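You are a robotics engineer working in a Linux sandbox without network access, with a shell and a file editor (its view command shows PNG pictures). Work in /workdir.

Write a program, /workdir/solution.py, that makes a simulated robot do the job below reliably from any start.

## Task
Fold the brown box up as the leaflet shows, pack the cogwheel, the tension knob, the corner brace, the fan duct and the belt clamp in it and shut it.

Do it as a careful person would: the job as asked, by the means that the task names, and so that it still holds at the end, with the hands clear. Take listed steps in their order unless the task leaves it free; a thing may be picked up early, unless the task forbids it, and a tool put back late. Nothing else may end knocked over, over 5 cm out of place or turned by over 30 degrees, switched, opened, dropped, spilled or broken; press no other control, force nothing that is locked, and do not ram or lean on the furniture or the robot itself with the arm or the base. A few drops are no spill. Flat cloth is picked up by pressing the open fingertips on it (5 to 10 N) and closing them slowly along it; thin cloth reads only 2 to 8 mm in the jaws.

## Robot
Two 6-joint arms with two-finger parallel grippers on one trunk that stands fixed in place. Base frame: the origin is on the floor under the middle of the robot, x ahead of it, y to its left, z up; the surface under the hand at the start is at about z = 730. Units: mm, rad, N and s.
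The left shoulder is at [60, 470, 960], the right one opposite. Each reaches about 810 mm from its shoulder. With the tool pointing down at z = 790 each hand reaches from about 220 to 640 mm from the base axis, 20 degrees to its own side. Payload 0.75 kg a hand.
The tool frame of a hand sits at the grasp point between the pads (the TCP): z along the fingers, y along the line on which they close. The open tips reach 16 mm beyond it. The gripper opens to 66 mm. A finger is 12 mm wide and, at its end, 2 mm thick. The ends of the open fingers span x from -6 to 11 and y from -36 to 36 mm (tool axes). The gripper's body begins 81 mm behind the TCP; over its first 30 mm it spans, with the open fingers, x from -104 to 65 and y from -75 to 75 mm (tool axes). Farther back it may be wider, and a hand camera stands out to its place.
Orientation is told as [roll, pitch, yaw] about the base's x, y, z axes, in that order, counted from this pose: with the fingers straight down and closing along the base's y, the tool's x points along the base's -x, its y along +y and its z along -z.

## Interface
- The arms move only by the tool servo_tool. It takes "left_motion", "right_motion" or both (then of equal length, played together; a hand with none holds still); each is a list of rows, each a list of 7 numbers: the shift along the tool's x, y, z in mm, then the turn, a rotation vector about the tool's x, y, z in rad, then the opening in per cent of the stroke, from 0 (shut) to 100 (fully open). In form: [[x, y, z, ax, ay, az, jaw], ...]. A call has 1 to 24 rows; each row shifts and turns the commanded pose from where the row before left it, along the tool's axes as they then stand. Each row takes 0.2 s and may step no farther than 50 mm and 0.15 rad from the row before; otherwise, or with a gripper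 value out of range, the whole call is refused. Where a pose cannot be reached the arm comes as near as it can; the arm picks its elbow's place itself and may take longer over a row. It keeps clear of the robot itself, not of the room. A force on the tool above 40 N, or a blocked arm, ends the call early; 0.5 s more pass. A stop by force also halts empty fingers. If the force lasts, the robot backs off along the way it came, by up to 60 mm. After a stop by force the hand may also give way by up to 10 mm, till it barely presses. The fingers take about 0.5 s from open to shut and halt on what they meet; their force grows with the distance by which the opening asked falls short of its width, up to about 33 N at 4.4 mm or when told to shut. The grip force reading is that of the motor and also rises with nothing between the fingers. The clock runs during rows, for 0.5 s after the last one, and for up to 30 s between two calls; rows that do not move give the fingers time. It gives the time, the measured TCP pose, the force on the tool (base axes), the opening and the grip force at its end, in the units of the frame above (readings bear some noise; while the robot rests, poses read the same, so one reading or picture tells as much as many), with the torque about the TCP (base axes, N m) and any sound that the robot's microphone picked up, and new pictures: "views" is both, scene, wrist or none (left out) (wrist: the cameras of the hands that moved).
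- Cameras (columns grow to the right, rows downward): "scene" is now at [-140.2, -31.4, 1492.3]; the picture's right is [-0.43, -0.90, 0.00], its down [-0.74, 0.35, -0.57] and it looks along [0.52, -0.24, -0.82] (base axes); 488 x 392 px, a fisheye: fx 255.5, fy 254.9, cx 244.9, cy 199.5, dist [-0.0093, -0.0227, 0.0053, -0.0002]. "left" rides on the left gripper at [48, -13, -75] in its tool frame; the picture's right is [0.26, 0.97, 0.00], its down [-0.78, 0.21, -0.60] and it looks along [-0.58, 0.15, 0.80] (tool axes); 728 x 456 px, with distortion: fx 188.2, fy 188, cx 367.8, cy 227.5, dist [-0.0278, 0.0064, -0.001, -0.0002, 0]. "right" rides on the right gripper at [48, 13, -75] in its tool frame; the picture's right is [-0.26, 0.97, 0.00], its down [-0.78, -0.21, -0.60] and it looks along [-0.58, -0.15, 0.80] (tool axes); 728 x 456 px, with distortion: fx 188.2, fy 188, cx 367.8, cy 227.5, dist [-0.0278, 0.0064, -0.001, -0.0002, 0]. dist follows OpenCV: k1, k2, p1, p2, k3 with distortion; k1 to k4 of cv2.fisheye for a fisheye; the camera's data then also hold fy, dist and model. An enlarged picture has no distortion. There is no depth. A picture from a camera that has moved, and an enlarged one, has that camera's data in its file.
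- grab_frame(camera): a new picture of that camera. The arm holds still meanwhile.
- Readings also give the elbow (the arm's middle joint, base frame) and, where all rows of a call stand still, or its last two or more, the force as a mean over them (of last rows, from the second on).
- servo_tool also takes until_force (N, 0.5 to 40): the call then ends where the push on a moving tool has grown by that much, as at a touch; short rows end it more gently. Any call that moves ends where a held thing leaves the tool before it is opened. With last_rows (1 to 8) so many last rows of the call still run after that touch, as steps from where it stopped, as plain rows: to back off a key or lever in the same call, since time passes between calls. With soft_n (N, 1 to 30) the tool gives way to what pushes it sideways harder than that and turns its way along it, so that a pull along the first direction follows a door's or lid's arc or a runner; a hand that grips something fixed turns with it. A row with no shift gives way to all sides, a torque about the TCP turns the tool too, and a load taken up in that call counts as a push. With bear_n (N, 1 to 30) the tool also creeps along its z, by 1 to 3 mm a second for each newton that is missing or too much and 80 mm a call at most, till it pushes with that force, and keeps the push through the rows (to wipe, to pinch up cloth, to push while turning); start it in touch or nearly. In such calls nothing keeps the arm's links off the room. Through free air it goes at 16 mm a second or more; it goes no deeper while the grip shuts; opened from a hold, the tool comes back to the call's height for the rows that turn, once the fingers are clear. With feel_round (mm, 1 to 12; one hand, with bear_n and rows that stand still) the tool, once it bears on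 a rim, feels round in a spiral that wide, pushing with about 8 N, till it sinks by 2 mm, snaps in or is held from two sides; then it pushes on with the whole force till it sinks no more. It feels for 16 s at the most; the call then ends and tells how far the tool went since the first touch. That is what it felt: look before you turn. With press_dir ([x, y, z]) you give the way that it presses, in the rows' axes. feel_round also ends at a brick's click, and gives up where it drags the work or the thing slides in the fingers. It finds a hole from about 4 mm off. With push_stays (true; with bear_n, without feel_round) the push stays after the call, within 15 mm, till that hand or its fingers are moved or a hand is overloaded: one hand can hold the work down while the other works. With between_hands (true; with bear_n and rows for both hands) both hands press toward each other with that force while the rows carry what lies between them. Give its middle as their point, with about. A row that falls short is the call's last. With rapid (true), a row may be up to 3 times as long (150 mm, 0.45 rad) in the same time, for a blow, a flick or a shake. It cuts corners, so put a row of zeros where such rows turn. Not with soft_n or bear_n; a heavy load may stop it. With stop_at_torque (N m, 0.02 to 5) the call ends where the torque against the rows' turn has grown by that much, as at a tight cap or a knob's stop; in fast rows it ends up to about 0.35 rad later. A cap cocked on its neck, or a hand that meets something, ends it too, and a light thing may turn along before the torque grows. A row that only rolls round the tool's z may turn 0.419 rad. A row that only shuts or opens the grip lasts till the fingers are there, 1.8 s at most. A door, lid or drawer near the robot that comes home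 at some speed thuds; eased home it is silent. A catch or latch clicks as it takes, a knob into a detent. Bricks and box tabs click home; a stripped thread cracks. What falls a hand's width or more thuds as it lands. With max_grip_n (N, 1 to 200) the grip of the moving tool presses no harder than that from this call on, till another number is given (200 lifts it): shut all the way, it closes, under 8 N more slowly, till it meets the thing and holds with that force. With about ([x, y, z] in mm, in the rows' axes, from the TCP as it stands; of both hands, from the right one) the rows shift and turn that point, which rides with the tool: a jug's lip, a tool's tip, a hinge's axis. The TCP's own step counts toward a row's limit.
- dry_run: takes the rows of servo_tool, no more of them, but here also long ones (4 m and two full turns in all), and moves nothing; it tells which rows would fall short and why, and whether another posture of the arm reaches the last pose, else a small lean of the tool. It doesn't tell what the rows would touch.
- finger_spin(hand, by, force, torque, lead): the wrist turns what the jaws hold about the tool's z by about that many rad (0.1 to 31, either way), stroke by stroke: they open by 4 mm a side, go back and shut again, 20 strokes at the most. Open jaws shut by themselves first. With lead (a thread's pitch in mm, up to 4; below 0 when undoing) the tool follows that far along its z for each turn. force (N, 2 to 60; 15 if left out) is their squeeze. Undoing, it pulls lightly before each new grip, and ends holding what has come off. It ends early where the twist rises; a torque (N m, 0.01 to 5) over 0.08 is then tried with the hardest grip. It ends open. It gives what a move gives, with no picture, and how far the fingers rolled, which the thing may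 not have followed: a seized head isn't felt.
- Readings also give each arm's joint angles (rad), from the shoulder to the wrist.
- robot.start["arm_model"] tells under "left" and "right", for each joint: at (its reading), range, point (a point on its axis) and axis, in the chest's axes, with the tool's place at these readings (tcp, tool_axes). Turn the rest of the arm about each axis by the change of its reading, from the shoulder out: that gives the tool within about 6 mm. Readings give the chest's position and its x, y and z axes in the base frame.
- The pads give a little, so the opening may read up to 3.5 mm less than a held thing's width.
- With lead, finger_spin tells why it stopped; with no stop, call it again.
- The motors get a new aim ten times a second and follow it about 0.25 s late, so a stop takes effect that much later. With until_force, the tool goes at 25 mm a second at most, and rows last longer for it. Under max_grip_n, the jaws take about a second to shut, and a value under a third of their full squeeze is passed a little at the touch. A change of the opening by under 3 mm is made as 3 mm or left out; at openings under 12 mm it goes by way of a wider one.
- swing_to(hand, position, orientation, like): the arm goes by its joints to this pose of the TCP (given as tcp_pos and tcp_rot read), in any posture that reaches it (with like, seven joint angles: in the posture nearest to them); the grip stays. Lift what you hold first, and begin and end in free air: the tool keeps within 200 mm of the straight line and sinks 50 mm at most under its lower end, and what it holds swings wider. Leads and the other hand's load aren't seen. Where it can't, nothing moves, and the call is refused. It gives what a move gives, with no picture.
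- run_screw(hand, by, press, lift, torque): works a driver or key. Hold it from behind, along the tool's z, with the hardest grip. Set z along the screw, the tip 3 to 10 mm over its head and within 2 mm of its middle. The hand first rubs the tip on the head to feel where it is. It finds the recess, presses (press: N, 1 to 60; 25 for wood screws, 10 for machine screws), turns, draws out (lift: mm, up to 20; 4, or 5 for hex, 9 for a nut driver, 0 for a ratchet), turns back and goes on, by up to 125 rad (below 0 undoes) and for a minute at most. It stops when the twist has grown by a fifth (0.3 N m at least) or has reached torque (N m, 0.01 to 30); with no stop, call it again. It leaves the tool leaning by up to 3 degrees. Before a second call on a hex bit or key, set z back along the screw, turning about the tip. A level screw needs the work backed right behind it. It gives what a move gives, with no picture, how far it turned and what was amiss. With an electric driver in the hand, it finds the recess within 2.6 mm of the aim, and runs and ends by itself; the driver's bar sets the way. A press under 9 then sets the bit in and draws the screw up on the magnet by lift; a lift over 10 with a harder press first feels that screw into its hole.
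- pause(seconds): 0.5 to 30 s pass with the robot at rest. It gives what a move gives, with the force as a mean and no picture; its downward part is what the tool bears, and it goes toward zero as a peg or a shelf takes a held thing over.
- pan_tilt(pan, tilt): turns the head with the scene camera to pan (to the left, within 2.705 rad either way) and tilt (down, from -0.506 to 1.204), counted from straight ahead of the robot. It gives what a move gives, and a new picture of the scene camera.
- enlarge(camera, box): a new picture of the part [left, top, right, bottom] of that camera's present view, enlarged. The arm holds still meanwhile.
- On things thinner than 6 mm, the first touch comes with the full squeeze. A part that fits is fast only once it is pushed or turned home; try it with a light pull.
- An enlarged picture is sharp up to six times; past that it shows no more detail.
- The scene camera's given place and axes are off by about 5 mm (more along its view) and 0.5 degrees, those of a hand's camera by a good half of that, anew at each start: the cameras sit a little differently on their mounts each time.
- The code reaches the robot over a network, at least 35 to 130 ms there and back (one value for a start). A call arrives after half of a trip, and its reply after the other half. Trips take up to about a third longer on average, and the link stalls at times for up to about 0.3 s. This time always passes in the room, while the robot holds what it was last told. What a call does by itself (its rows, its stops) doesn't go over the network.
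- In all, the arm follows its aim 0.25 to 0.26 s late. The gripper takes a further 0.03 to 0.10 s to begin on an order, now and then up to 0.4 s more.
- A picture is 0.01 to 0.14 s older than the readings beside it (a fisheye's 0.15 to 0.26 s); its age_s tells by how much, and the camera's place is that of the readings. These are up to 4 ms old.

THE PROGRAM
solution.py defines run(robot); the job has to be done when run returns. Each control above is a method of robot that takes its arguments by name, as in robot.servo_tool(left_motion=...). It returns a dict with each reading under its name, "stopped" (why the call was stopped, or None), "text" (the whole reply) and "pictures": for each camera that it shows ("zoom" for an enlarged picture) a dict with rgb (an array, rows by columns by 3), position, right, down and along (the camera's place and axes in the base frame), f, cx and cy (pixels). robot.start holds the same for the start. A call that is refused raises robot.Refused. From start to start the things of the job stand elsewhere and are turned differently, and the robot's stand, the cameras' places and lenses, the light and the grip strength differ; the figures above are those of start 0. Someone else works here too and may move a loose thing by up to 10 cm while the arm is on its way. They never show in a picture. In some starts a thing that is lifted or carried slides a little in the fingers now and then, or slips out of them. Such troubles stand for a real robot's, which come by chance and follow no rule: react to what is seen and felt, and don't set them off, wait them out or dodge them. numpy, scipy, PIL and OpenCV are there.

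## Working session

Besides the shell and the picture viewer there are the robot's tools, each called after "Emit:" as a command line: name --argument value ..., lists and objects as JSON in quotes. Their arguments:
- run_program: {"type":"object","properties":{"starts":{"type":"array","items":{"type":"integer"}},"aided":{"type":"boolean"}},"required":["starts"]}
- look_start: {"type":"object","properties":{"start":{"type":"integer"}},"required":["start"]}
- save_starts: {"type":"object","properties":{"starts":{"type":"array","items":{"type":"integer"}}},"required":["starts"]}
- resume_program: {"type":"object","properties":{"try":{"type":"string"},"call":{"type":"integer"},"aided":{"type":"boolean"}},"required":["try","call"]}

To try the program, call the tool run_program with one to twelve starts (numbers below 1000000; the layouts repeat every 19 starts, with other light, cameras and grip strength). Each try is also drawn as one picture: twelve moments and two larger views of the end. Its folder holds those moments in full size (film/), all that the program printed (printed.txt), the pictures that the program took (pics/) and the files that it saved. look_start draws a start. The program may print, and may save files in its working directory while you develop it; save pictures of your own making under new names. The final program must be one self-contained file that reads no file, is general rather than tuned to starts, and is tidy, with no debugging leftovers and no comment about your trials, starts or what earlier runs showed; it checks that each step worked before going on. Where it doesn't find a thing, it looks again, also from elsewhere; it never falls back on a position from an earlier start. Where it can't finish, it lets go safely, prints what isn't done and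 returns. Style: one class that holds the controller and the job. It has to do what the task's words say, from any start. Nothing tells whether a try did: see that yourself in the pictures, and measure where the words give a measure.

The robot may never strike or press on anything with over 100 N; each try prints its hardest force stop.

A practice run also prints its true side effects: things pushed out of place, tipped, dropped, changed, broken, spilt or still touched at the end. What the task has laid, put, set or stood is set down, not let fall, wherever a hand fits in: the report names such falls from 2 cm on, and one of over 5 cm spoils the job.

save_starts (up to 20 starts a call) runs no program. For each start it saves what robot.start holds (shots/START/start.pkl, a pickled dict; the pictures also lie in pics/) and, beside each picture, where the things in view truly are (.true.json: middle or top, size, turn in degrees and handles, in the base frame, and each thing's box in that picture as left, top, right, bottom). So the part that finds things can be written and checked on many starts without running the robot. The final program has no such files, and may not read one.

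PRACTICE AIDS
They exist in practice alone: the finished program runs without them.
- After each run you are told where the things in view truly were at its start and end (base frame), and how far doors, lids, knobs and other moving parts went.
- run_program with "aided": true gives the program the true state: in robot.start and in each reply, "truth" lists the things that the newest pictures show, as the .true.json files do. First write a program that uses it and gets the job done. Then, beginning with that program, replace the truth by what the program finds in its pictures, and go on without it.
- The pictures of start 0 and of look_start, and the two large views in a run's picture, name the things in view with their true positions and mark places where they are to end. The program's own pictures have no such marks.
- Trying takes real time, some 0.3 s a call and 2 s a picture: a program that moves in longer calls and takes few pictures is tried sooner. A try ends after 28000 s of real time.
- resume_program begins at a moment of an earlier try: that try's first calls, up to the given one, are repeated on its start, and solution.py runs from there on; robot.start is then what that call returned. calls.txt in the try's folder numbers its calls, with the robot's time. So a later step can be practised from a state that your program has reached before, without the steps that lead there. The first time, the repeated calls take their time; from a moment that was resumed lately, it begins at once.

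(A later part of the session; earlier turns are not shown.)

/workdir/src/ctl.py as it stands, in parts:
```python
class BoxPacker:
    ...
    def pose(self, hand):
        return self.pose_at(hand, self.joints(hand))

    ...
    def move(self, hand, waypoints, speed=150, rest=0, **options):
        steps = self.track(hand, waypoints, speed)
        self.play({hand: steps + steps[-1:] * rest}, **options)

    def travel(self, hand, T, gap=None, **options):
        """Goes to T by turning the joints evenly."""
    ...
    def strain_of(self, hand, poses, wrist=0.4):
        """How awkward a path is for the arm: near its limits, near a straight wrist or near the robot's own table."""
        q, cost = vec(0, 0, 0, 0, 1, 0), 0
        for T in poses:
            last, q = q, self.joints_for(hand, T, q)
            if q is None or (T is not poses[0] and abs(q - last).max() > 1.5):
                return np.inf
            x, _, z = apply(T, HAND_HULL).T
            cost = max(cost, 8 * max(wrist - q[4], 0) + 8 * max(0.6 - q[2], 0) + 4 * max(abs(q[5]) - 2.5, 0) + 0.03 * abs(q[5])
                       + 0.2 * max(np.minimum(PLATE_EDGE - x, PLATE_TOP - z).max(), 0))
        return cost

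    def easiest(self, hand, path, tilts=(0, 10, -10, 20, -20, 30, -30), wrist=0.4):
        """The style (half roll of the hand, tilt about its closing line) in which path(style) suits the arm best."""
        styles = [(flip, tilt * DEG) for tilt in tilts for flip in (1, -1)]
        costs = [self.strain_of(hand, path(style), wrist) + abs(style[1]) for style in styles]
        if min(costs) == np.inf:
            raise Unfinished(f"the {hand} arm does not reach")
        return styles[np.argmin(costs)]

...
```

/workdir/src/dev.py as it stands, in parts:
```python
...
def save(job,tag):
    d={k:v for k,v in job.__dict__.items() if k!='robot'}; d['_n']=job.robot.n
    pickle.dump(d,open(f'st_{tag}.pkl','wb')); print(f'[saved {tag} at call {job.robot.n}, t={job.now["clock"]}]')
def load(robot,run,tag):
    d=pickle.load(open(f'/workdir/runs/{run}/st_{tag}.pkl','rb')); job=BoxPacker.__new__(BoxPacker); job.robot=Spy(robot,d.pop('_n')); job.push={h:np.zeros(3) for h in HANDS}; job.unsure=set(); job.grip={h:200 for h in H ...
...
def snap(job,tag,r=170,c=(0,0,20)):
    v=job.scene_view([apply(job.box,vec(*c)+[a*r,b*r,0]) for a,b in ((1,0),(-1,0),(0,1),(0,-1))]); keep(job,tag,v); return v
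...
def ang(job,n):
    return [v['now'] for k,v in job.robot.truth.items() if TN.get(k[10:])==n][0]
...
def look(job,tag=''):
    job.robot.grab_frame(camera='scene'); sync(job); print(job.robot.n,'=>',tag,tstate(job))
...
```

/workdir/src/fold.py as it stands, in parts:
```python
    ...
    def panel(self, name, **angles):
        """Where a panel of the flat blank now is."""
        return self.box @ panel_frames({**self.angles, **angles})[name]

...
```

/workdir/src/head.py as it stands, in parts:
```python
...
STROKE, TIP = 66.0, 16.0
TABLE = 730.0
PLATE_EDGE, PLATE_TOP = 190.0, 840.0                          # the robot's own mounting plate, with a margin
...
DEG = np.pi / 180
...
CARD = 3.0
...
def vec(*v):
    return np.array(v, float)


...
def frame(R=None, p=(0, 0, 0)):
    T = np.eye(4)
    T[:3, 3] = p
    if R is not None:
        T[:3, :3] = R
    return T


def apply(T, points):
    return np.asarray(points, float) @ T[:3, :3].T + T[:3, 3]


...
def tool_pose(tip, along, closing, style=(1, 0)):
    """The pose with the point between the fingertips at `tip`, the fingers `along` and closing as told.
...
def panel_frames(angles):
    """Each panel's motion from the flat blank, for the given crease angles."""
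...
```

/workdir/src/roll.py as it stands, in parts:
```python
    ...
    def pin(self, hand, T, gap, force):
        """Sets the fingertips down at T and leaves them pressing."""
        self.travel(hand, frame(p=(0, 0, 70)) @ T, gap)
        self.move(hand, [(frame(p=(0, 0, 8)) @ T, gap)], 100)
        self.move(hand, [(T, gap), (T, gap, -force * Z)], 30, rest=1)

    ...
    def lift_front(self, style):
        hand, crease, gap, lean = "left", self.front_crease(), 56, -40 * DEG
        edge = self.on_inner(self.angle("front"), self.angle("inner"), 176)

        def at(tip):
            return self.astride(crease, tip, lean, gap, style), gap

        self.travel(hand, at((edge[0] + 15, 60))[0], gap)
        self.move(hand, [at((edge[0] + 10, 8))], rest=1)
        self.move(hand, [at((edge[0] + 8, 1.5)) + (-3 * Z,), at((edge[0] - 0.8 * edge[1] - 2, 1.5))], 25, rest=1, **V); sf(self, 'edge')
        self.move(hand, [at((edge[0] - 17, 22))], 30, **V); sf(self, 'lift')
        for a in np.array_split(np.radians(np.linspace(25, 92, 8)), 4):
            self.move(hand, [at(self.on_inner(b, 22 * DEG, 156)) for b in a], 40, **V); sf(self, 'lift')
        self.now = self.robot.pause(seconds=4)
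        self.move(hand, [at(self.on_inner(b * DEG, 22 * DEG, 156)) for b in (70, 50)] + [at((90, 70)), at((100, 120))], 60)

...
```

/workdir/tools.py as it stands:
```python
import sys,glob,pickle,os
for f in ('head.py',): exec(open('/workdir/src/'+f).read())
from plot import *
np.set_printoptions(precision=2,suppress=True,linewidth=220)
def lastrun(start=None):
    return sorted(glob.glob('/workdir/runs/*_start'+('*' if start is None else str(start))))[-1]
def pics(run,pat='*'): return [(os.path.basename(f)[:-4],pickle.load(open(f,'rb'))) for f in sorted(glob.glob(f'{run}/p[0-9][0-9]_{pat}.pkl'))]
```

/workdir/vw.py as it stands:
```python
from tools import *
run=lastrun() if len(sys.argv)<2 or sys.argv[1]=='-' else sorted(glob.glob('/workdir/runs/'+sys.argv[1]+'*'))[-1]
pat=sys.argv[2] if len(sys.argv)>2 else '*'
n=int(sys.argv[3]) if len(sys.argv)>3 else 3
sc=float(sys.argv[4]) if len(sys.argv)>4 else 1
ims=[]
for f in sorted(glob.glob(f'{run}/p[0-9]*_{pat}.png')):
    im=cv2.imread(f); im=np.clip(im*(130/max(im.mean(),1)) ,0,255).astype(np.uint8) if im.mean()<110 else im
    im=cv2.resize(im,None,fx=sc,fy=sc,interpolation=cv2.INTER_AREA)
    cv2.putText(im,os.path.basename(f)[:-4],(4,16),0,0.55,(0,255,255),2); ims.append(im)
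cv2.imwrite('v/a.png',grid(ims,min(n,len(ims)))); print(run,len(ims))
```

Emit:
resume_program --try "046_start18" --call 216 --aided true

```text
start 18: the program ran to its end; ended at 719 s after 84 calls; force stops 2, the hardest at 40 N; side effects: none; picture: runs/051_start18/film.png
truly, at the start (base frame, mm): brown box middle [404.0, -144.0, 731.0], turned 170.0 degrees; cogwheel middle [613.0, 172.0, 738.0], turned -156.0 degrees; brown box inside top [404.0, -146.0, 733.0], turned 170.0 degrees; tension knob middle [462.0, 131.0, 738.0], turned 95.0 degrees; corner brace middle [564.0, 105.0, 739.0], turned -170.0 degrees; fan duct middle [473.0, 245.0, 738.0], turned 7.0 degrees; belt clamp middle [398.0, 122.0, 738.0], turned 79.0 degrees; brown box right side middle [297.0, -125.0, 731.0], turned to -0.0 degrees (shut 90.0, open 0.0); top bearing middle [375.0, 360.0, 735.0], turned -90.0 degrees; bed spacer middle [440.0, 375.0, 738.0], turned -90.0 degrees; hand knob middle [315.0, 360.0, 739.0], turned -90.0 degrees; brown box right front ear middle [316.0, -20.0, 731.0], turned to -0.0 degrees (shut 90.0, open 0.0); brown box front wall middle [423.0, -42.0, 731.0], turned to -0.0 degrees (shut 90.0, open 0.0); brown box right back ear middle [278.0, -227.0, 731.0], turned to 0.0 degrees (shut 90.0, open 0.0); brown box wall top middle [427.0, -16.0, 731.0], turned to -0.0 degrees (shut 90.0, open 0.0); brown box back wall middle [386.0, -247.0, 731.0], turned to -0.0 degrees (shut 90.0, open 0.0)
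truly, at the end (base frame, mm): brown box middle [392.0, -118.0, 731.0], turned 180.0 degrees; cogwheel middle [613.0, 172.0, 738.0], turned -156.0 degrees; brown box inside top [392.0, -120.0, 733.0], turned 180.0 degrees; tension knob middle [462.0, 131.0, 738.0], turned 95.0 degrees; corner brace middle [564.0, 105.0, 739.0], turned -170.0 degrees; fan duct middle [473.0, 245.0, 738.0], turned 7.0 degrees; belt clamp middle [398.0, 122.0, 738.0], turned 79.0 degrees; brown box lid flap middle [392.0, -401.0, 749.0], turned to 79.8 degrees (shut 90.0, open 0.0); brown box lid middle [392.0, -321.0, 731.0], turned to -0.0 degrees (shut 90.0, open 0.0); brown box left lid wing middle [475.0, -324.0, 749.0], turned to 88.6 degrees (shut 90.0, open 0.0); brown box right lid wing middle [311.0, -324.0, 749.0], turned to 93.5 degrees (shut 90.0, open 0.0); brown box back wall middle [392.0, -222.0, 731.0], turned to -0.0 degrees (shut 90.0, open 0.0); stepper driver middle [385.0, -585.0, 742.0], turned -81.0 degrees; brown box left back ear middle [454.0, -198.0, 754.0], turned to 86.3 degrees (shut 90.0, open 0.0); brown box right back ear middle [331.0, -199.0, 754.0], turned to 84.0 degrees (shut 90.0, open 0.0); stepper driver middle [325.0, -585.0, 742.0], turned -82.0 degrees
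truly, parts that move: brown box right side turns from 90 (shut) to 0 (open) degrees: -0 at the start, -0 to 89.4 on the way, 89.4 at the end; brown box right front ear turns from 90 (shut) to 0 (open) degrees: -0 at the start, -0 to -0 on the way, -0 at the end; brown box front wall turns from 90 (shut) to 0 (open) degrees: -0 at the start, -0 to -0 on the way, -0 at the end; brown box right back ear turns from 90 (shut) to 0 (open) degrees: 0 at the start, 0 to 84.1 on the way, 84 at the end; brown box wall top turns from 90 (shut) to 0 (open) degrees: -0 at the start, -0 to -0 on the way, -0 at the end; brown box back wall turns from 90 (shut) to 0 (open) degrees: -0 at the start, -0.1 to 0.7 on the way, -0 at the end; brown box right lid wing turns from 90 (shut) to 0 (open) degrees: 0.4 at the start, 0.3 to 156.5 on the way, 93.5 at the end; brown box lid turns from 90 (shut) to 0 (open) degrees: 0 at the start, 0 to 2.7 on the way, -0 at the end
0.8 11.6] box [394.0, -159.0] [27.2]
251 => lever box [397.0, -159.0, 732.0] 1.0 tilt 0 | wing-=27 back ear-=84 wing+=89 back ear+=86 side-=89
wing- (1, 0.17453292519943295)
  255 scoop in [-0.8 26.5] out [ 1.4 26.5] w 2.2 gf 23.1 F [8.1 3.1 4.1] box [396.0, -159.0] [87.9]
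256 => scoop box [396.0, -159.0, 732.0] 1.0 tilt 0 | wing-=88 back ear-=84 wing+=89 back ear+=86 side-=89
  259 peak 154 push 14 in [-21.4  10. ] out [-17.1  13.9] w 5.9 gf 10.0 F [10.5  2.6 14.3] box [397.0, -158.0] [151.7]
263 => set box [397.0, -159.0, 732.0] 1.0 tilt 0 | wing-=94 back ear-=84 wing+=89 back ear+=86 side-=89
[saved wing- at call 264, t=623.1]
style (-1, 0.0) 53.533898305084755
dz 1.1383505100579896
  268 slid in [-18.1   7.1] out [37.5  1.5] w 55.9 gf 0.3 F [ 1.2  9.5 -4.8] box [397.0, -154.0] [0.5]
  269 down in [-17.3   4.3] out [38.8  1.4] w 56.2 gf 0.0 F [ 0.4  1.4 11.7] box [397.0, -153.0] [0.5]
  270 press [ -0.   2. -27.] in [-17.3   3.6] out [38.8  0.7] w 56.2 gf 0.3 F [ 2.   2.9 20.8] box [397.0, -153.0] [0.5]
  271 shut in [-18.    3.6] out [37.1  0.7] w 55.1 gf 13.3 F [ 2.5  3.  24.2] box [397.0, -154.0] [0.4]
  272 lev in [-14.7   4.5] out [25.9 28.2] w 47.0 gf 10.5 F [ 12.8 -10.6  31.7] box [397.0, -154.0] [48.5]
276 => lever box [398.0, -139.0, 732.0] 1.0 tilt 0 | flap=21 wing-=94 wing+=89 back ear-=84 back ear+=86
style (-1, 0.0) 75.0
dz 1.3589755459495336
  280 slid in [-20.4   7. ] out [32.6  1.7] w 53.3 gf 0.5 F [ 1.8 -3.5 -3.8] box [398.0, -137.0] [21.4]
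  281 down in [-18.6   4. ] out [34.6  1.1] w 53.3 gf 0.7 F [-0.5  5.8 10.5] box [398.0, -135.0] [21.2]
  282 press [ -0.   2. -27.] in [-18.8   4. ] out [34.4  1.1] w 53.3 gf 0.7 F [ 0.8  8.1 21.3] box [398.0, -135.0] [21.2]
  283 shut in [-17.   4.] out [34.   1.1] w 51.1 gf 12.2 F [ 2.9  7.3 23.9] box [398.0, -135.0] [21.2]
  284 lev in [1.4 4.5] out [28. 19.] w 30.3 gf 14.1 F [14.9 -9.4 27.8] box [399.0, -124.0] [56.2]
288 => lever box [399.0, -120.0, 732.0] 1.0 tilt 0 | flap=30 wing-=94 wing+=89 back ear-=84 back ear+=86
flap (-1, 0.0)
  291 scoop in [-0.4 19.1] out [ 1.5 19.1] w 1.9 gf 23.2 F [ 1.3 -2.  -6.8] box [396.0, -121.0] [86.9]
292 => scoop box [396.0, -121.0, 733.0] 0.0 tilt 1 | flap=87 lid=2 wing+=89 wing-=94 back ear+=86 back ear-=84
  295 peak 164 push 14 in [-5.2  6.7] out [-3.3  8.5] w 2.6 gf 7.9 F [  9.6 -10.9  16.4] box [395.0, -105.0] [133.5]
299 => set box [392.0, -118.0, 731.0] 0.0 tilt 0 | flap=80 wing+=89 wing-=94 back ear+=86 back ear-=84
[saved flap at call 300, t=719.1]
```

```bash
cd /workdir && ./pr | head -36 | cut -c1-200
```

```text
218 =>  box [390.0, -159.0, 732.0] -1.0 tilt 0 | wing+=89
style (1, 0.0) 53.505084745762716
dz 1.0386461420251862
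  222 slid in [-19.7   8. ] out [36.6  2.3] w 56.6 gf 0.1 F [8.1 2.8 4.1] box [390.0, -159.0] [0.4]
  223 down in [-17.4   4.2] out [38.4  1.2] w 55.9 gf 0.0 F [-1.  -0.7  7.7] box [391.0, -159.0] [0.4]
  224 press [  2.  -0. -27.] in [-17.5   3.9] out [38.6  0.9] w 56.2 gf 0.0 F [-4.1  0.9 20.9] box [391.0, -159.0] [0.4]
  225 shut in [-17.    3.9] out [36.6  1. ] w 53.6 gf 13.5 F [ 3.3  1.9 23.4] box [390.0, -159.0] [0.3]
  226 lev in [-10.2   5.8] out [-10.2   5.8] w 0.0 gf 0.1 F [10.   2.   4.1] box [386.0, -161.0] [2.7]
230 => lever box [386.0, -161.0, 732.0] -1.0 tilt 0 | wing-=3 back ear-=84 wing+=89 back ear+=86 side-=89
style (1, 0.0) 55.39322033898305
dz 1.2964774106180812
  234 slid in [-17.7   7.8] out [37.9  1.9] w 55.9 gf 0.1 F [8.8 1.4 3.2] box [387.0, -160.0] [2.7]
  235 down in [-18.2   4.4] out [37.6  1.3] w 55.9 gf 0.0 F [-5.5 -0.9 11.7] box [387.0, -160.0] [2.7]
  236 press [  2.  -0. -27.] in [-18.    4.4] out [37.4  1.3] w 55.5 gf 0.1 F [-3.8 -2.4 17.2] box [387.0, -160.0] [2.7]
  237 shut in [-16.6   4.2] out [36.6  1.1] w 53.3 gf 13.0 F [-1.8 -1.9 18.1] box [387.0, -160.0] [2.6]
   !! 238 servo_tool stopped in row 24 (right hand): the force on the tool passed its limit at 40 N (the readings are from after the stop); the commanded pose is now the measured one
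  238 stop in [-14.2   4.6] out [33.3 30.3] w 54.0 gf 0.0 F [-3.7 -0.7 12.1] box [389.0, -160.0] [18.5]
240 => lever box [392.0, -159.0, 732.0] 0.0 tilt 0 | wing-=18 back ear-=84 wing+=89 back ear+=86 side-=89
style (1, 0.0) 74.04237288135594
dz 0.9133399474251291
  245 slid in [-20.    7.4] out [34.5  1.6] w 54.8 gf 0.2 F [8.5 2.4 3.1] box [392.0, -159.0] [18.5]
  246 down in [-18.7   4.5] out [34.8  1.3] w 53.6 gf 0.0 F [-2.3 -0.8 11. ] box [393.0, -159.0] [18.5]
  247 press [  2.  -0. -27.] in [-18.7   4.5] out [34.8  1.3] w 53.6 gf 0.1 F [ 1.4 -0.  15. ] box [393.0, -159.0] [18.5]
  248 shut in [-16.3   3.7] out [34.3  0.8] w 50.7 gf 13.6 F [-0.3 -1.2 21.2] box [393.0, -159.0] [19.2]
   !! 249 servo_tool stopped in row 24 (right hand): the force on the tool passed its limit at 40 N (the readings are from after the stop); the commanded pose is now the measured one
  249 stop in [-14.6   4.7] out [30.4 25.4] w 49.6 gf 0.0 F [-3.4 -0.8 11.6] box [394.0, -159.0] [27.2]
251 => lever box [397.0, -159.0, 732.0] 1.0 tilt 0 | wing-=27 back ear-=84 wing+=89 back ear+=86 side-=89
wing- (1, 0.17453292519943295)
  255 scoop in [-0.8 26.5] out [ 1.4 26.5] w 2.2 gf 23.1 F [8.1 3.1 4.1] box [396.0, -159.0] [87.9]
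256 => scoop box [396.0, -159.0, 732.0] 1.0 tilt 0 | wing-=88 back ear-=84 wing+=89 back ear+=86 side-=89
  259 peak 154 push 14 in [-21.4  10. ] out [-17.1  13.9] w 5.9 gf 10.0 F [10.5  2.6 14.3] box [397.0, -158.0] [151.7]
263 => set box [397.0, -159.0, 732.0] 1.0 tilt 0 | wing-=94 back ear-=84 wing+=89 back ear+=86 side-=89
[saved wing- at call 264, t=623.1]
style (-1, 0.0) 53.533898305084755
dz 1.1383505100579896
  268 slid in [-18.1   7.1] out [37.5  1.5] w 55.9 gf 0.3 F [ 1.2  9.5 -4.8] box [397.0, -154.0] [0.5]
```

```bash
cd /workdir
python3 - <<'E'
s=open('src/ctl.py').read()
s=s.replace("""+ 0.2 * max(np.minimum(PLATE_EDGE - x, PLATE_TOP - z).max(), 0))""","""+ 0.2 * max(np.minimum(PLATE_EDGE - x, PLATE_TOP - z).max(), TABLE + 8 - z.min(), 0))""")
open('src/ctl.py','w').write(s)
E
cat > src/lid.py <<'E'

    def in_box(self, y, z, lean, style, x=0):
        """A pose over the box's middle line, closing across the box and leaning toward its front."""
        return self.box @ tool_pose(vec(x, y, z), vec(0, -np.sin(lean), -np.cos(lean)), X, style)

    def hold_front(self):
        lean = 25 * DEG
        style = self.easiest("left", lambda style: [self.in_box(75, 50, lean, style)], tilts=(0,))
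        self.pin("left", self.in_box(75, 50, lean, style), 50, 22)

    def lift_lid(self):
        hand = "right"

        def at(s, style):
            return self.panel("flap", back=40 * DEG * s, lid=10 * DEG * s, flap=np.pi / 2) @ tool_pose(vec(0, -298, CARD / 2), Y, Z, style)

        style = self.easiest(hand, lambda style: [at(s, style) for s in (0, 0.5, 1)])
        T = at(0, style)
        self.travel(hand, frame(p=(0, 0, 50)) @ T, 30)
        self.move(hand, [(T, 30), (T, 0)], 80, rest=3, **V); sl(self, 'pinch')
        for ss in np.array_split(np.linspace(0, 1, 7)[1:], 3):
            self.move(hand, [(at(s, style), 0) for s in ss], 60, **V); sl(self, 'lift')
        self.now = self.robot.pause(seconds=5)
        T = at(0.5, style)
        self.move(hand, [(at(0.75, style), 0), (T, 0), (T, 30), (T, 30), (T @ frame(p=(0, 0, -45)), 30)], 80, **V); sl(self, 'free')

    def sweep_lid(self):
        hand = "right"
        _, end, height = apply(panel_frames(self.angles)["lid"], (0, -279, 0))

        def at(back, lid, style, radius=120):
            _, y, z = apply(panel_frames({"back": back * DEG, "lid": lid * DEG})["lid"], (0, -127 - radius, -np.interp(back + lid, (45, 135), (7, 2))))
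            return self.in_box(y, z, np.interp(back + lid, (80, 160), (-45 * DEG, -10 * DEG)), style)

        def path(style):
            return ([self.in_box(end + y, z, -45 * DEG, style) for y, z in ((-30, height + 40), (-25, 18), (25, 18))]
                    + [at(*a, style) for a in ((35, 5), (50, 8), (65, 10), (80, 12), (90, 17), (90, 32), (90, 47), (90, 60), (88, 72), (86, 82), (86, 88), (88, 90))])

        style = self.easiest(hand, path, tilts=(0,))
        poses = path(style)
        self.travel(hand, frame(p=(0, 0, 40)) @ poses[0], 50)
        self.move(hand, [(T, 50) for T in poses[:3]], 100, **V); sl(self, 'under')
        for k, T in enumerate(poses[3:]):
            self.move(hand, [(T, 50)], 60, **V); sl(self, 'sweep')
            if k >= 7: snap(self, 'sweep', r=130, c=(0, 0, 50))
E
cat >> src/dev.py <<'E'
def sl(job,tag):
    b=job.robot.truth['brown box']
    tp=lambda h:f"{apply(np.linalg.inv(job.box)@job.pose(h),(0,0,TIP))} F{job.box[:3,:3].T@np.array(job.now[h+'_wrist_force'])}"
    print(f"  {job.robot.n} {tag} R{tp('right')} L{tp('left')} box {b['centre']} {b['yaw']} {b.get('tilt')}",[round(ang(job,n)) for n in ('back','lid','flap','wing+','wing-')])
E
cat > src/x18.py <<'E'
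def run(robot):
    job=load(robot,'051_start18','flap'); look(job); h='right'
    job.hold_front(); look(job); sl(job,'held')
    job.lift_lid(); look(job); snap(job,'lifted',r=200,c=(0,-80,50)); save(job,'lifted')
    job.sweep_lid(); save(job,'swept')
E
./mk.sh 900 head.py ctl.py see.py fold.py roll.py lid.py dev.py x18.py
```

```text
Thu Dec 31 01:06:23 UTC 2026
```

Emit:
resume_program --try "051_start18" --call 300 --aided true

```text
start 18: the program crashed; ended at 766 s after 30 calls; force stops 3, the hardest at 40 N; side effects: spares box roll is still touched; spares box lid is still touched; spares box flap is still touched; picture: runs/052_start18/film.png
truly, at the start (base frame, mm): brown box middle [404.0, -144.0, 731.0], turned 170.0 degrees; cogwheel middle [613.0, 172.0, 738.0], turned -156.0 degrees; brown box inside top [404.0, -146.0, 733.0], turned 170.0 degrees; tension knob middle [462.0, 131.0, 738.0], turned 95.0 degrees; corner brace middle [564.0, 105.0, 739.0], turned -170.0 degrees; fan duct middle [473.0, 245.0, 738.0], turned 7.0 degrees; belt clamp middle [398.0, 122.0, 738.0], turned 79.0 degrees; brown box right side middle [297.0, -125.0, 731.0], turned to -0.0 degrees (shut 90.0, open 0.0); top bearing middle [375.0, 360.0, 735.0], turned -90.0 degrees; bed spacer middle [440.0, 375.0, 738.0], turned -90.0 degrees; hand knob middle [315.0, 360.0, 739.0], turned -90.0 degrees; brown box right front ear middle [316.0, -20.0, 731.0], turned to -0.0 degrees (shut 90.0, open 0.0); brown box front wall middle [423.0, -42.0, 731.0], turned to -0.0 degrees (shut 90.0, open 0.0); brown box right back ear middle [278.0, -227.0, 731.0], turned to 0.0 degrees (shut 90.0, open 0.0); brown box wall top middle [427.0, -16.0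, 731.0], turned to -0.0 degrees (shut 90.0, open 0.0); brown box back wall middle [386.0, -247.0, 731.0], turned to -0.0 degrees (shut 90.0, open 0.0)
truly, at the end (base frame, mm): brown box middle [393.0, -115.0, 747.0], turned 180.0 degrees; brown box inside top [393.0, -117.0, 749.0], turned 180.0 degrees; tension knob middle [462.0, 131.0, 738.0], turned 95.0 degrees; corner brace middle [564.0, 105.0, 739.0], turned -170.0 degrees; fan duct middle [473.0, 245.0, 738.0], turned 7.0 degrees; belt clamp middle [398.0, 122.0, 738.0], turned 79.0 degrees; brown box wall top middle [393.0, -29.0, 776.0], turned to 89.0 degrees (shut 90.0, open 0.0); brown box inner wall middle [393.0, -38.0, 755.0], turned to 90.1 degrees (shut 90.0, open 0.0); brown box front wall middle [393.0, -31.0, 754.0], turned to 89.3 degrees (shut 90.0, open 0.0); brown box lid flap middle [393.0, -37.0, 838.0], turned to 95.5 degrees (shut 90.0, open 0.0); brown box lid middle [393.0, -114.0, 832.0], turned to 60.1 degrees (shut 90.0, open 0.0); brown box right front ear middle [335.0, -34.0, 754.0], turned to 89.6 degrees (shut 90.0, open 0.0); brown box left lid wing middle [476.0, -105.0, 816.0], turned to 88.6 degrees (shut 90.0, open 0.0); brown box right lid wing middle [312.0, -105.0, 816.0], turned to 93.5 degrees (shut 90.0, open 0.0); brown box left side middle [480.0, -111.0, 770.0], turned to 89.4 degrees (shut 90.0, open 0.0); brown box right side middle [307.0, -111.0, 770.0], turned to 89.3 degrees (shut 90.0, open 0.0)
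truly, parts that move: brown box right side turns from 90 (shut) to 0 (open) degrees: -0 at the start, -0 to 89.4 on the way, 89.3 at the end; brown box right front ear turns from 90 (shut) to 0 (open) degrees: -0 at the start, -0 to 90.1 on the way, 89.6 at the end; brown box front wall turns from 90 (shut) to 0 (open) degrees: -0 at the start, -0 to 90.6 on the way, 89.3 at the end; brown box right back ear turns from 90 (shut) to 0 (open) degrees: 0 at the start, 0 to 84.1 on the way, 84 at the end; brown box wall top turns from 90 (shut) to 0 (open) degrees: -0 at the start, -0 to 89 on the way, 89 at the end; brown box back wall turns from 90 (shut) to 0 (open) degrees: -0 at the start, -0.1 to 0.7 on the way, -0 at the end; brown box right lid wing turns from 90 (shut) to 0 (open) degrees: 0.4 at the start, 0.3 to 156.5 on the way, 93.5 at the end; brown box lid turns from 90 (shut) to 0 (open) degrees: 0 at the start, -0.2 to 60.6 on the way, 60.1 at the end
, -117.0, 735.0] 180.0 3 [0, 20, 80, 89, 94]
  318 sweep R[  -1.9 -182.5  134.6] F[-1.3 -1.4 -7.4] L[-2.2 77.3 48.1] F[-0.4  2.8 27. ] box [392.0, -117.0, 736.0] 180.0 3 [0, 24, 80, 89, 94]
  319 sweep R[  -3.3 -139.8  157.1] F[-1.6 -2.2 -7.4] L[-2.2 77.3 48.1] F[ 0.2  3.  26.1] box [392.0, -117.0, 737.0] 180.0 4 [0, 24, 80, 89, 94]
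  320 sweep R[ -1.2 -92.9 166.6] F[-4.8 -3.4 -2.7] L[-2.6 77.6 48. ] F[ 0.   1.6 25.7] box [392.0, -117.0, 737.0] 180.0 4 [0, 24, 80, 89, 94]
  321 sweep R[ -3.  -52.2 163.5] F[-9.2 -6.1  0.3] L[-2.6 77.6 48. ] F[ 0.2  1.3 25.4] box [392.0, -117.0, 735.0] 180.0 3 [0, 24, 80, 89, 94]
  322 sweep R[ -1.4 -23.2 150.2] F[-9.9 -7.5  0.1] L[-2.6 77.6 48. ] F[-0.2  1.1 25.4] box [392.0, -117.0, 735.0] 180.0 3 [0, 30, 80, 89, 94]
  323 sweep R[ -1.5   1.9 131.3] F[-8.8 -9.8 -0.4] L[-2.6 77.6 48. ] F[-0.7  2.2 25.7] box [392.0, -117.0, 736.0] 180.0 3 [0, 46, 80, 89, 94]
  324 sweep R[  3.5  19.2 119.5] F[-10.9 -14.1   7.9] L[-1.6 78.2 48. ] F[-1.3  3.7 26.6] box [393.0, -117.0, 737.0] 180.0 4 [0, 55, 80, 89, 94]
  326 sweep R[ 11.1  28.3 117.8] F[-12.5 -21.2  19.1] L[-0.7 79.2 49.1] F[ 0.9  5.4 29. ] box [393.0, -116.0, 740.0] 180.0 6 [0, 58, 85, 89, 94]
  328 sweep R[ 15.8  35.1 115. ] F[-12.4 -22.8  26.7] L[ 0.3 82.3 48. ] F[-0.3  8.3 30.8] box [393.0, -116.0, 744.0] 180.0 9 [0, 60, 92, 89, 94]
   !! 330 servo_tool stopped in row 1 (right hand): the force on the tool passed its limit at 40 N (the readings are from after the stop) (hand on the other arm); the commanded pose is now the measured one
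Traceback (most recent call last):
  File "solution.py", line 894, in run
    job.sweep_lid(); save(job,'swept')
    ~~~~~~~~~~~~~^^
  File "solution.py", line 819, in sweep_lid
    self.move(hand, [(T, 50)], 60, **V); sl(self, 'sweep')
    ~~~~~~~~~^^^^^^^^^^^^^^^^^^^^^^^^^^
  File "solution.py", line 347, in move
    self.play({hand: steps + steps[-1:] * rest}, **options)
    ~~~~~~~~~^^^^^^^^^^^^^^^^^^^^^^^^^^^^^^^^^^^^^^^^^^^^^^
  File "solution.py", line 323, in play
    raise Stopped(self.now["stopped"] or "out of reach")
<run_path>.Stopped: stopped in row 1 (right hand): the force on the tool passed its limit at 40 N (the readings are from after the stop) (hand on the other arm); the commanded pose is now the measured one
```

```bash
cd /workdir && ./pr | head -14 | cut -c1-200; python3 vw.py - '*' 3 0.85
```

```text
301 =>  box [392.0, -118.0, 731.0] 0.0 tilt 0 | flap=80 wing+=89 wing-=94 back ear+=86 back ear-=84
305 =>  box [392.0, -118.0, 733.0] 0.0 tilt 1 | top=89 front=89 inner=90 flap=80 front ear-=90 wing+=89 wing-=94 side-=89
  305 held R[   5.6 -274.1   64.9] F[ 1.1  1.6 -6.3] L[-3.1 75.6 48.9] F[ 0.6 -0.5 23.7] box [392.0, -118.0, 733.0] 180.0 1 [0, 0, 80, 89, 94]
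  307 pinch R[  -0.9 -279.9   19.8] F[3.7 0.6 3.4] L[-2.4 76.5 48.8] F[-0.4 -1.3 24. ] box [392.0, -118.0, 733.0] 180.0 1 [0, 0, 90, 89, 94]
  308 lift R[  -1.9 -267.8   72.2] F[-1.8 -3.6 -7.5] L[-2.8 76.8 48.7] F[ 0.2  0.5 25.2] box [392.0, -117.0, 734.0] 180.0 2 [0, 8, 90, 89, 94]
  309 lift R[  -0.8 -241.6  120.5] F[-9.4 -8.   1.7] L[-3.1 77.  48.6] F[-0.1  0.9 25.4] box [392.0, -117.0, 734.0] 180.0 2 [0, 16, 90, 89, 94]
  310 lift R[  -1.  -202.9  159.6] F[-10.2 -10.7   1. ] L[-3.1 77.  48.6] F[-0.7  0.1 26. ] box [392.0, -117.0, 734.0] 180.0 2 [0, 25, 88, 89, 94]
  312 free R[  -0.8 -235.8  140.1] F[-1.6 -2.2 -7.3] L[-2.9 77.3 48.5] F[ 0.   0.3 25. ] box [392.0, -117.0, 733.0] -180.0 1 [0, 8, 80, 89, 94]
313 =>  box [392.0, -117.0, 733.0] 0.0 tilt 1 | top=89 front=89 inner=90 front ear-=90 flap=80 side-=89 lid=8 side+=89 wing-=94
[saved lifted at call 314, t=744.5]
  316 under R[   1.6 -254.5   19.9] F[ 9.4 -2.3 -7.3] L[-2.9 76.3 48.5] F[ 0.   0.1 24.5] box [392.0, -117.0, 733.0] -180.0 1 [0, 9, 80, 89, 94]
  317 sweep R[  -0.6 -217.4   98.4] F[ 8.  -0.9 -7.1] L[-1.9 76.9 48.5] F[-0.5  1.7 25.7] box [392.0, -117.0, 735.0] 180.0 3 [0, 20, 80, 89, 94]
  318 sweep R[  -1.9 -182.5  134.6] F[-1.3 -1.4 -7.4] L[-2.2 77.3 48.1] F[-0.4  2.8 27. ] box [392.0, -117.0, 736.0] 180.0 3 [0, 24, 80, 89, 94]
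  319 sweep R[  -3.3 -139.8  157.1] F[-1.6 -2.2 -7.4] L[-2.2 77.3 48.1] F[ 0.2  3.  26.1] box [392.0, -117.0, 737.0] 180.0 4 [0, 24, 80, 89, 94]
/workdir/runs/052_start18 4
```

View /workdir/v/a.png

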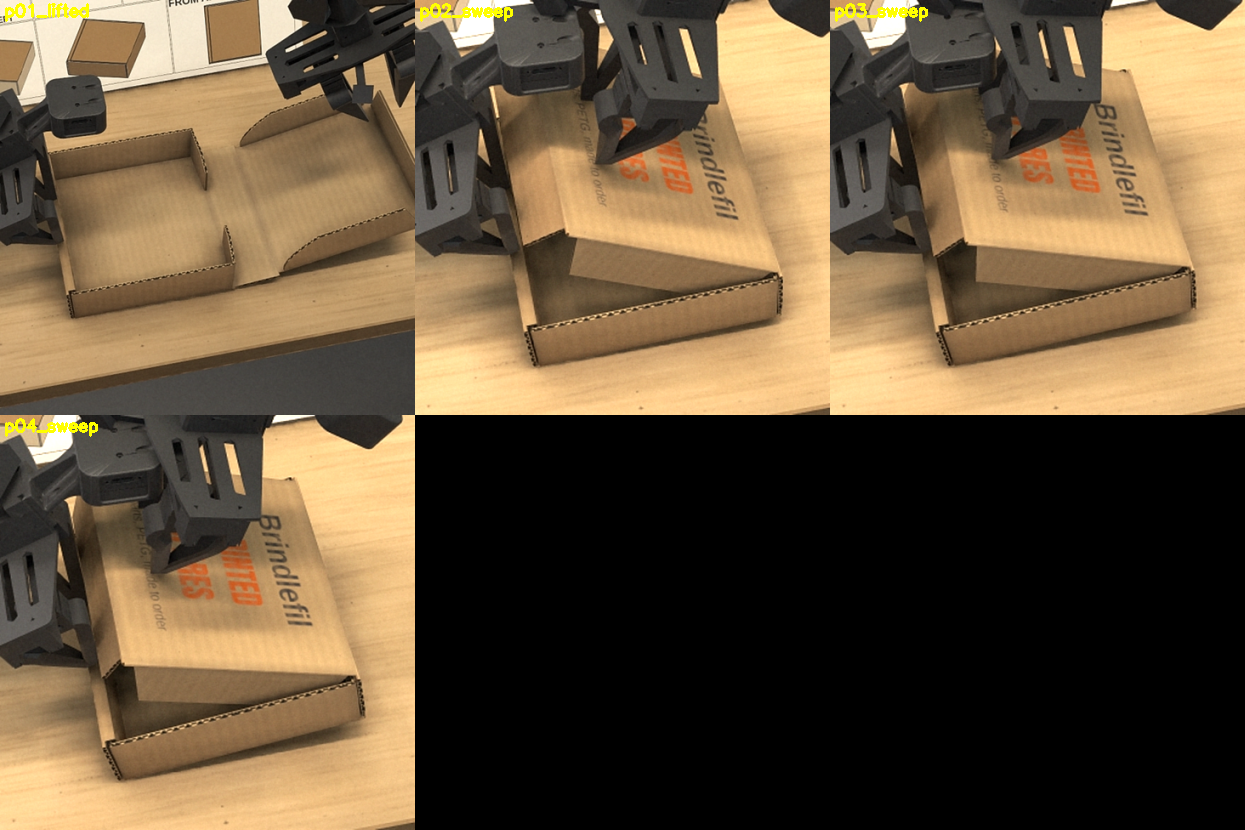

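```bash
cd /workdir
python3 - <<'E'
s=open('src/lid.py').read()
s=s.replace("""        lean = 25 * DEG
        style = self.easiest("left", lambda style: [self.in_box(75, 50, lean, style)], tilts=(0,))
        self.pin("left", self.in_box(75, 50, lean, style), 50, 22)""","""        self.pin("left", self.in_box(74, 50, 28 * DEG, (-1, 0)), 50, 22)""")
s=s.replace("radius=120","radius=105").replace("np.interp(back + lid, (80, 160), (-45 * DEG, -10 * DEG))","-40 * DEG").replace("-45 * DEG, style) for y, z in ((-30, height + 40), (-25, 18), (25, 18))","-40 * DEG, style) for y, z in ((-45, height + 40), (-35, 18), (25, 18))")
s=s.replace("(45, 135), (7, 2)","(45, 135), (9, 4)")
s=s.replace("""        style = self.easiest(hand, path, tilts=(0,))
        poses = path(style)""","""        poses = path((1, 0))""")
open('src/lid.py','w').write(s)
E
./mk.sh 900 head.py ctl.py see.py fold.py roll.py lid.py dev.py x18.py
```

```text
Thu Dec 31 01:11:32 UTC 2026
```

Emit:
resume_program --try "051_start18" --call 300 --aided true

```text
start 18: the program ran to its end; ended at 766 s after 33 calls; force stops 0; side effects: spares box roll is still touched; spares box lid is still touched; spares box flap is still touched; picture: runs/053_start18/film.png
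truly, at the start (base frame, mm): brown box middle [404.0, -144.0, 731.0], turned 170.0 degrees; cogwheel middle [613.0, 172.0, 738.0], turned -156.0 degrees; brown box inside top [404.0, -146.0, 733.0], turned 170.0 degrees; tension knob middle [462.0, 131.0, 738.0], turned 95.0 degrees; corner brace middle [564.0, 105.0, 739.0], turned -170.0 degrees; fan duct middle [473.0, 245.0, 738.0], turned 7.0 degrees; belt clamp middle [398.0, 122.0, 738.0], turned 79.0 degrees; brown box right side middle [297.0, -125.0, 731.0], turned to -0.0 degrees (shut 90.0, open 0.0); top bearing middle [375.0, 360.0, 735.0], turned -90.0 degrees; bed spacer middle [440.0, 375.0, 738.0], turned -90.0 degrees; hand knob middle [315.0, 360.0, 739.0], turned -90.0 degrees; brown box right front ear middle [316.0, -20.0, 731.0], turned to -0.0 degrees (shut 90.0, open 0.0); brown box front wall middle [423.0, -42.0, 731.0], turned to -0.0 degrees (shut 90.0, open 0.0); brown box right back ear middle [278.0, -227.0, 731.0], turned to 0.0 degrees (shut 90.0, open 0.0); brown box wall top middle [427.0, -16.0, 731.0], turned to -0.0 degrees (shut 90.0, open 0.0); brown box back wall middle [386.0, -247.0, 731.0], turned to -0.0 degrees (shut 90.0, open 0.0)
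truly, at the end (base frame, mm): brown box middle [392.0, -115.0, 731.0], turned -180.0 degrees; brown box inside top [392.0, -117.0, 733.0], turned -180.0 degrees; tension knob middle [462.0, 131.0, 738.0], turned 95.0 degrees; corner brace middle [564.0, 105.0, 739.0], turned -170.0 degrees; fan duct middle [473.0, 245.0, 738.0], turned 7.0 degrees; belt clamp middle [398.0, 122.0, 738.0], turned 79.0 degrees; brown box wall top middle [392.0, -37.0, 776.0], turned to 91.2 degrees (shut 90.0, open 0.0); brown box lid middle [392.0, -123.0, 782.0], turned to 89.0 degrees (shut 90.0, open 0.0); brown box lid flap middle [392.0, -49.0, 770.0], turned to 102.3 degrees (shut 90.0, open 0.0); brown box front wall middle [392.0, -33.0, 754.0], turned to 89.4 degrees (shut 90.0, open 0.0); brown box inner wall middle [392.0, -41.0, 754.0], turned to 87.9 degrees (shut 90.0, open 0.0); brown box right front ear middle [334.0, -37.0, 754.0], turned to 89.6 degrees (shut 90.0, open 0.0); brown box right lid wing middle [311.0, -119.0, 765.0], turned to 92.9 degrees (shut 90.0, open 0.0); brown box left lid wing middle [474.0, -119.0, 765.0], turned to 88.2 degrees (shut 90.0, open 0.0); brown box left side middle [479.0, -115.0, 754.0], turned to 89.4 degrees (shut 90.0, open 0.0); brown box right side middle [305.0, -115.0, 754.0], turned to 89.3 degrees (shut 90.0, open 0.0)
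truly, parts that move: brown box right side turns from 90 (shut) to 0 (open) degrees: -0 at the start, -0 to 89.3 on the way, 89.3 at the end; brown box right front ear turns from 90 (shut) to 0 (open) degrees: -0 at the start, -0 to 90.1 on the way, 89.6 at the end; brown box front wall turns from 90 (shut) to 0 (open) degrees: -0 at the start, -0 to 90.6 on the way, 89.4 at the end; brown box right back ear turns from 90 (shut) to 0 (open) degrees: 0 at the start, 0 to 84 on the way, 84 at the end; brown box wall top turns from 90 (shut) to 0 (open) degrees: -0 at the start, -0 to 91.2 on the way, 91.2 at the end; brown box back wall turns from 90 (shut) to 0 (open) degrees: -0 at the start, -0 to 90.6 on the way, 90.6 at the end; brown box lid flap turns from 90 (shut) to 0 (open) degrees: 79.8 at the start, 79.7 to 109 on the way, 102.3 at the end; brown box lid turns from 90 (shut) to 0 (open) degrees: -0 at the start, -0.3 to 89 on the way, 89 at the end
lift R[  -1.1 -242.5  120.1] F[-10.2  -9.6   2.8] L[-3.5 76.3 47.7] F[-1.   1.5 23.5] box [392.0, -117.0, 735.0] 180.0 2 [0, 19, 88, 89, 94]
  310 lift R[  -1.4 -202.4  159.8] F[ -9.2 -10.4   0.6] L[-3.7 76.3 48. ] F[-1.7  1.7 25.3] box [392.0, -117.0, 736.0] 180.0 3 [0, 33, 84, 89, 94]
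  312 free R[  -0.8 -235.   139.7] F[-1.4 -1.5 -7.3] L[-3.7 76.3 48. ] F[ 0.7 -0.9 23.2] box [392.0, -116.0, 734.0] 180.0 2 [0, 12, 80, 89, 94]
313 =>  box [392.0, -116.0, 734.0] 0.0 tilt 2 | top=90 front=89 inner=89 front ear-=90 flap=80 lid=12 side-=89 side+=89 wing-=94 wing+=89
[saved lifted at call 314, t=744.8]
  316 under R[   1.9 -252.1   19.8] F[ 9.8 -2.  -7.1] L[-3.7 74.3 48. ] F[ 0.3 -0.2 23.6] box [392.0, -116.0, 732.0] 180.0 1 [0, 15, 80, 89, 94]
  317 sweep R[  -1.  -205.5   87.3] F[-1.7 -0.7 -7.5] L[-3.7 74.3 48. ] F[ 0.2  0.4 24. ] box [392.0, -116.0, 734.0] 180.0 2 [0, 30, 80, 89, 94]
  318 sweep R[  -0.8 -175.6  120.5] F[-2.6 -1.  -7.7] L[-3.7 74.3 48. ] F[ 1.4 -0.3 25.4] box [392.0, -116.0, 735.0] 180.0 2 [0, 35, 80, 89, 94]
  319 sweep R[  -1.8 -136.5  142.8] F[-1.5 -2.3 -6.5] L[-3.7 74.3 48. ] F[ 2.7 -0.4 25.1] box [392.0, -116.0, 735.0] 180.0 2 [0, 35, 80, 89, 94]
  320 sweep R[ -0.6 -94.1 151.8] F[-9.2 -5.1  1.6] L[-3.8 74.4 47.9] F[ 2.3 -1.6 25.2] box [392.0, -116.0, 735.0] 180.0 2 [0, 35, 80, 89, 94]
  321 sweep R[ -2.9 -58.8 148.3] F[-9.8 -6.7  2.4] L[-3.8 74.4 47.9] F[ 2.  -1.7 24.7] box [392.0, -116.0, 733.0] 180.0 1 [0, 35, 80, 89, 94]
  322 sweep R[ -1.4 -31.8 139.2] F[-8.9 -6.1  1.8] L[-3.7 74.3 48. ] F[ 2.3 -2.7 23.1] box [392.0, -116.0, 733.0] 180.0 1 [0, 35, 80, 89, 94]
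  323 sweep R[ -0.6 -10.  123.3] F[-8.3 -7.2  2.7] L[-3.7 74.3 48. ] F[ 1.9 -0.7 24.9] box [392.0, -116.0, 733.0] 180.0 1 [91, 44, 80, 89, 94]
  324 sweep R[ -1.2   5.2 105.1] F[-8.6 -8.1  3.9] L[-3.7 74.3 48. ] F[ 0.9 -1.8 24.5] box [392.0, -116.0, 733.0] 180.0 1 [91, 57, 80, 89, 94]
  326 sweep R[ 1.3 12.4 92.2] F[-7.8 -9.   5.1] L[-3.7 74.3 48. ] F[ 2.  -2.5 23.2] box [392.0, -115.0, 732.0] -180.0 0 [91, 66, 92, 89, 94]
  328 sweep R[ 0.6 16.5 77.3] F[-7.2 -6.5  4.8] L[-3.7 74.3 48. ] F[ 1.1 -1.4 24.7] box [392.0, -115.0, 732.0] -180.0 0 [91, 74, 106, 89, 94]
  330 sweep R[ 0.4 18.7 65.1] F[-7.9 -8.   7. ] L[-3.7 74.3 48. ] F[ 0.6 -0.8 24.7] box [392.0, -115.0, 732.0] -180.0 0 [91, 84, 109, 89, 94]
  332 sweep R[ 1.2 20.9 58.4] F[-8.  -8.3  6.7] L[-1.7 76.1 47.5] F[ 1.7  2.3 27. ] box [392.0, -115.0, 731.0] -180.0 0 [91, 89, 106, 88, 93]
[saved swept at call 333, t=766.2]
```

```bash
cd /workdir && ./pr | head -14 | cut -c1-200; python3 vw.py - '*' 3 0.85
```

```text
301 =>  box [392.0, -118.0, 731.0] 0.0 tilt 0 | flap=80 wing+=89 wing-=94 back ear+=86 back ear-=84
305 =>  box [392.0, -118.0, 735.0] 0.0 tilt 2 | top=89 front=89 inner=90 flap=80 front ear-=90 wing+=89 wing-=94 side-=89 side+=89
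  305 held R[   5.6 -274.1   64.9] F[ 1.1  1.6 -6.3] L[-2.9 75.2 48.3] F[ 3.2 -3.8 23. ] box [392.0, -118.0, 735.0] 180.0 2 [0, 0, 80, 89, 94]
  307 pinch R[  -0.6 -279.1   20.2] F[1.8 0.6 4.1] L[-3.3 75.6 48. ] F[ 2.5 -3.2 22.9] box [392.0, -117.0, 734.0] 180.0 2 [0, 0, 89, 89, 94]
  308 lift R[  -1.4 -267.6   73.3] F[-4.4 -4.5 -7.4] L[-3.2 76.1 47.8] F[ 2.7 -1.9 23.8] box [392.0, -117.0, 735.0] 180.0 2 [0, 8, 89, 89, 94]
  309 lift R[  -1.1 -242.5  120.1] F[-10.2  -9.6   2.8] L[-3.5 76.3 47.7] F[-1.   1.5 23.5] box [392.0, -117.0, 735.0] 180.0 2 [0, 19, 88, 89, 94]
  310 lift R[  -1.4 -202.4  159.8] F[ -9.2 -10.4   0.6] L[-3.7 76.3 48. ] F[-1.7  1.7 25.3] box [392.0, -117.0, 736.0] 180.0 3 [0, 33, 84, 89, 94]
  312 free R[  -0.8 -235.   139.7] F[-1.4 -1.5 -7.3] L[-3.7 76.3 48. ] F[ 0.7 -0.9 23.2] box [392.0, -116.0, 734.0] 180.0 2 [0, 12, 80, 89, 94]
313 =>  box [392.0, -116.0, 734.0] 0.0 tilt 2 | top=90 front=89 inner=89 front ear-=90 flap=80 lid=12 side-=89 side+=89 wing-=94 wing+=89
[saved lifted at call 314, t=744.8]
  316 under R[   1.9 -252.1   19.8] F[ 9.8 -2.  -7.1] L[-3.7 74.3 48. ] F[ 0.3 -0.2 23.6] box [392.0, -116.0, 732.0] 180.0 1 [0, 15, 80, 89, 94]
  317 sweep R[  -1.  -205.5   87.3] F[-1.7 -0.7 -7.5] L[-3.7 74.3 48. ] F[ 0.2  0.4 24. ] box [392.0, -116.0, 734.0] 180.0 2 [0, 30, 80, 89, 94]
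  318 sweep R[  -0.8 -175.6  120.5] F[-2.6 -1.  -7.7] L[-3.7 74.3 48. ] F[ 1.4 -0.3 25.4] box [392.0, -116.0, 735.0] 180.0 2 [0, 35, 80, 89, 94]
  319 sweep R[  -1.8 -136.5  142.8] F[-1.5 -2.3 -6.5] L[-3.7 74.3 48. ] F[ 2.7 -0.4 25.1] box [392.0, -116.0, 735.0] 180.0 2 [0, 35, 80, 89, 94]
/workdir/runs/053_start18 6
```

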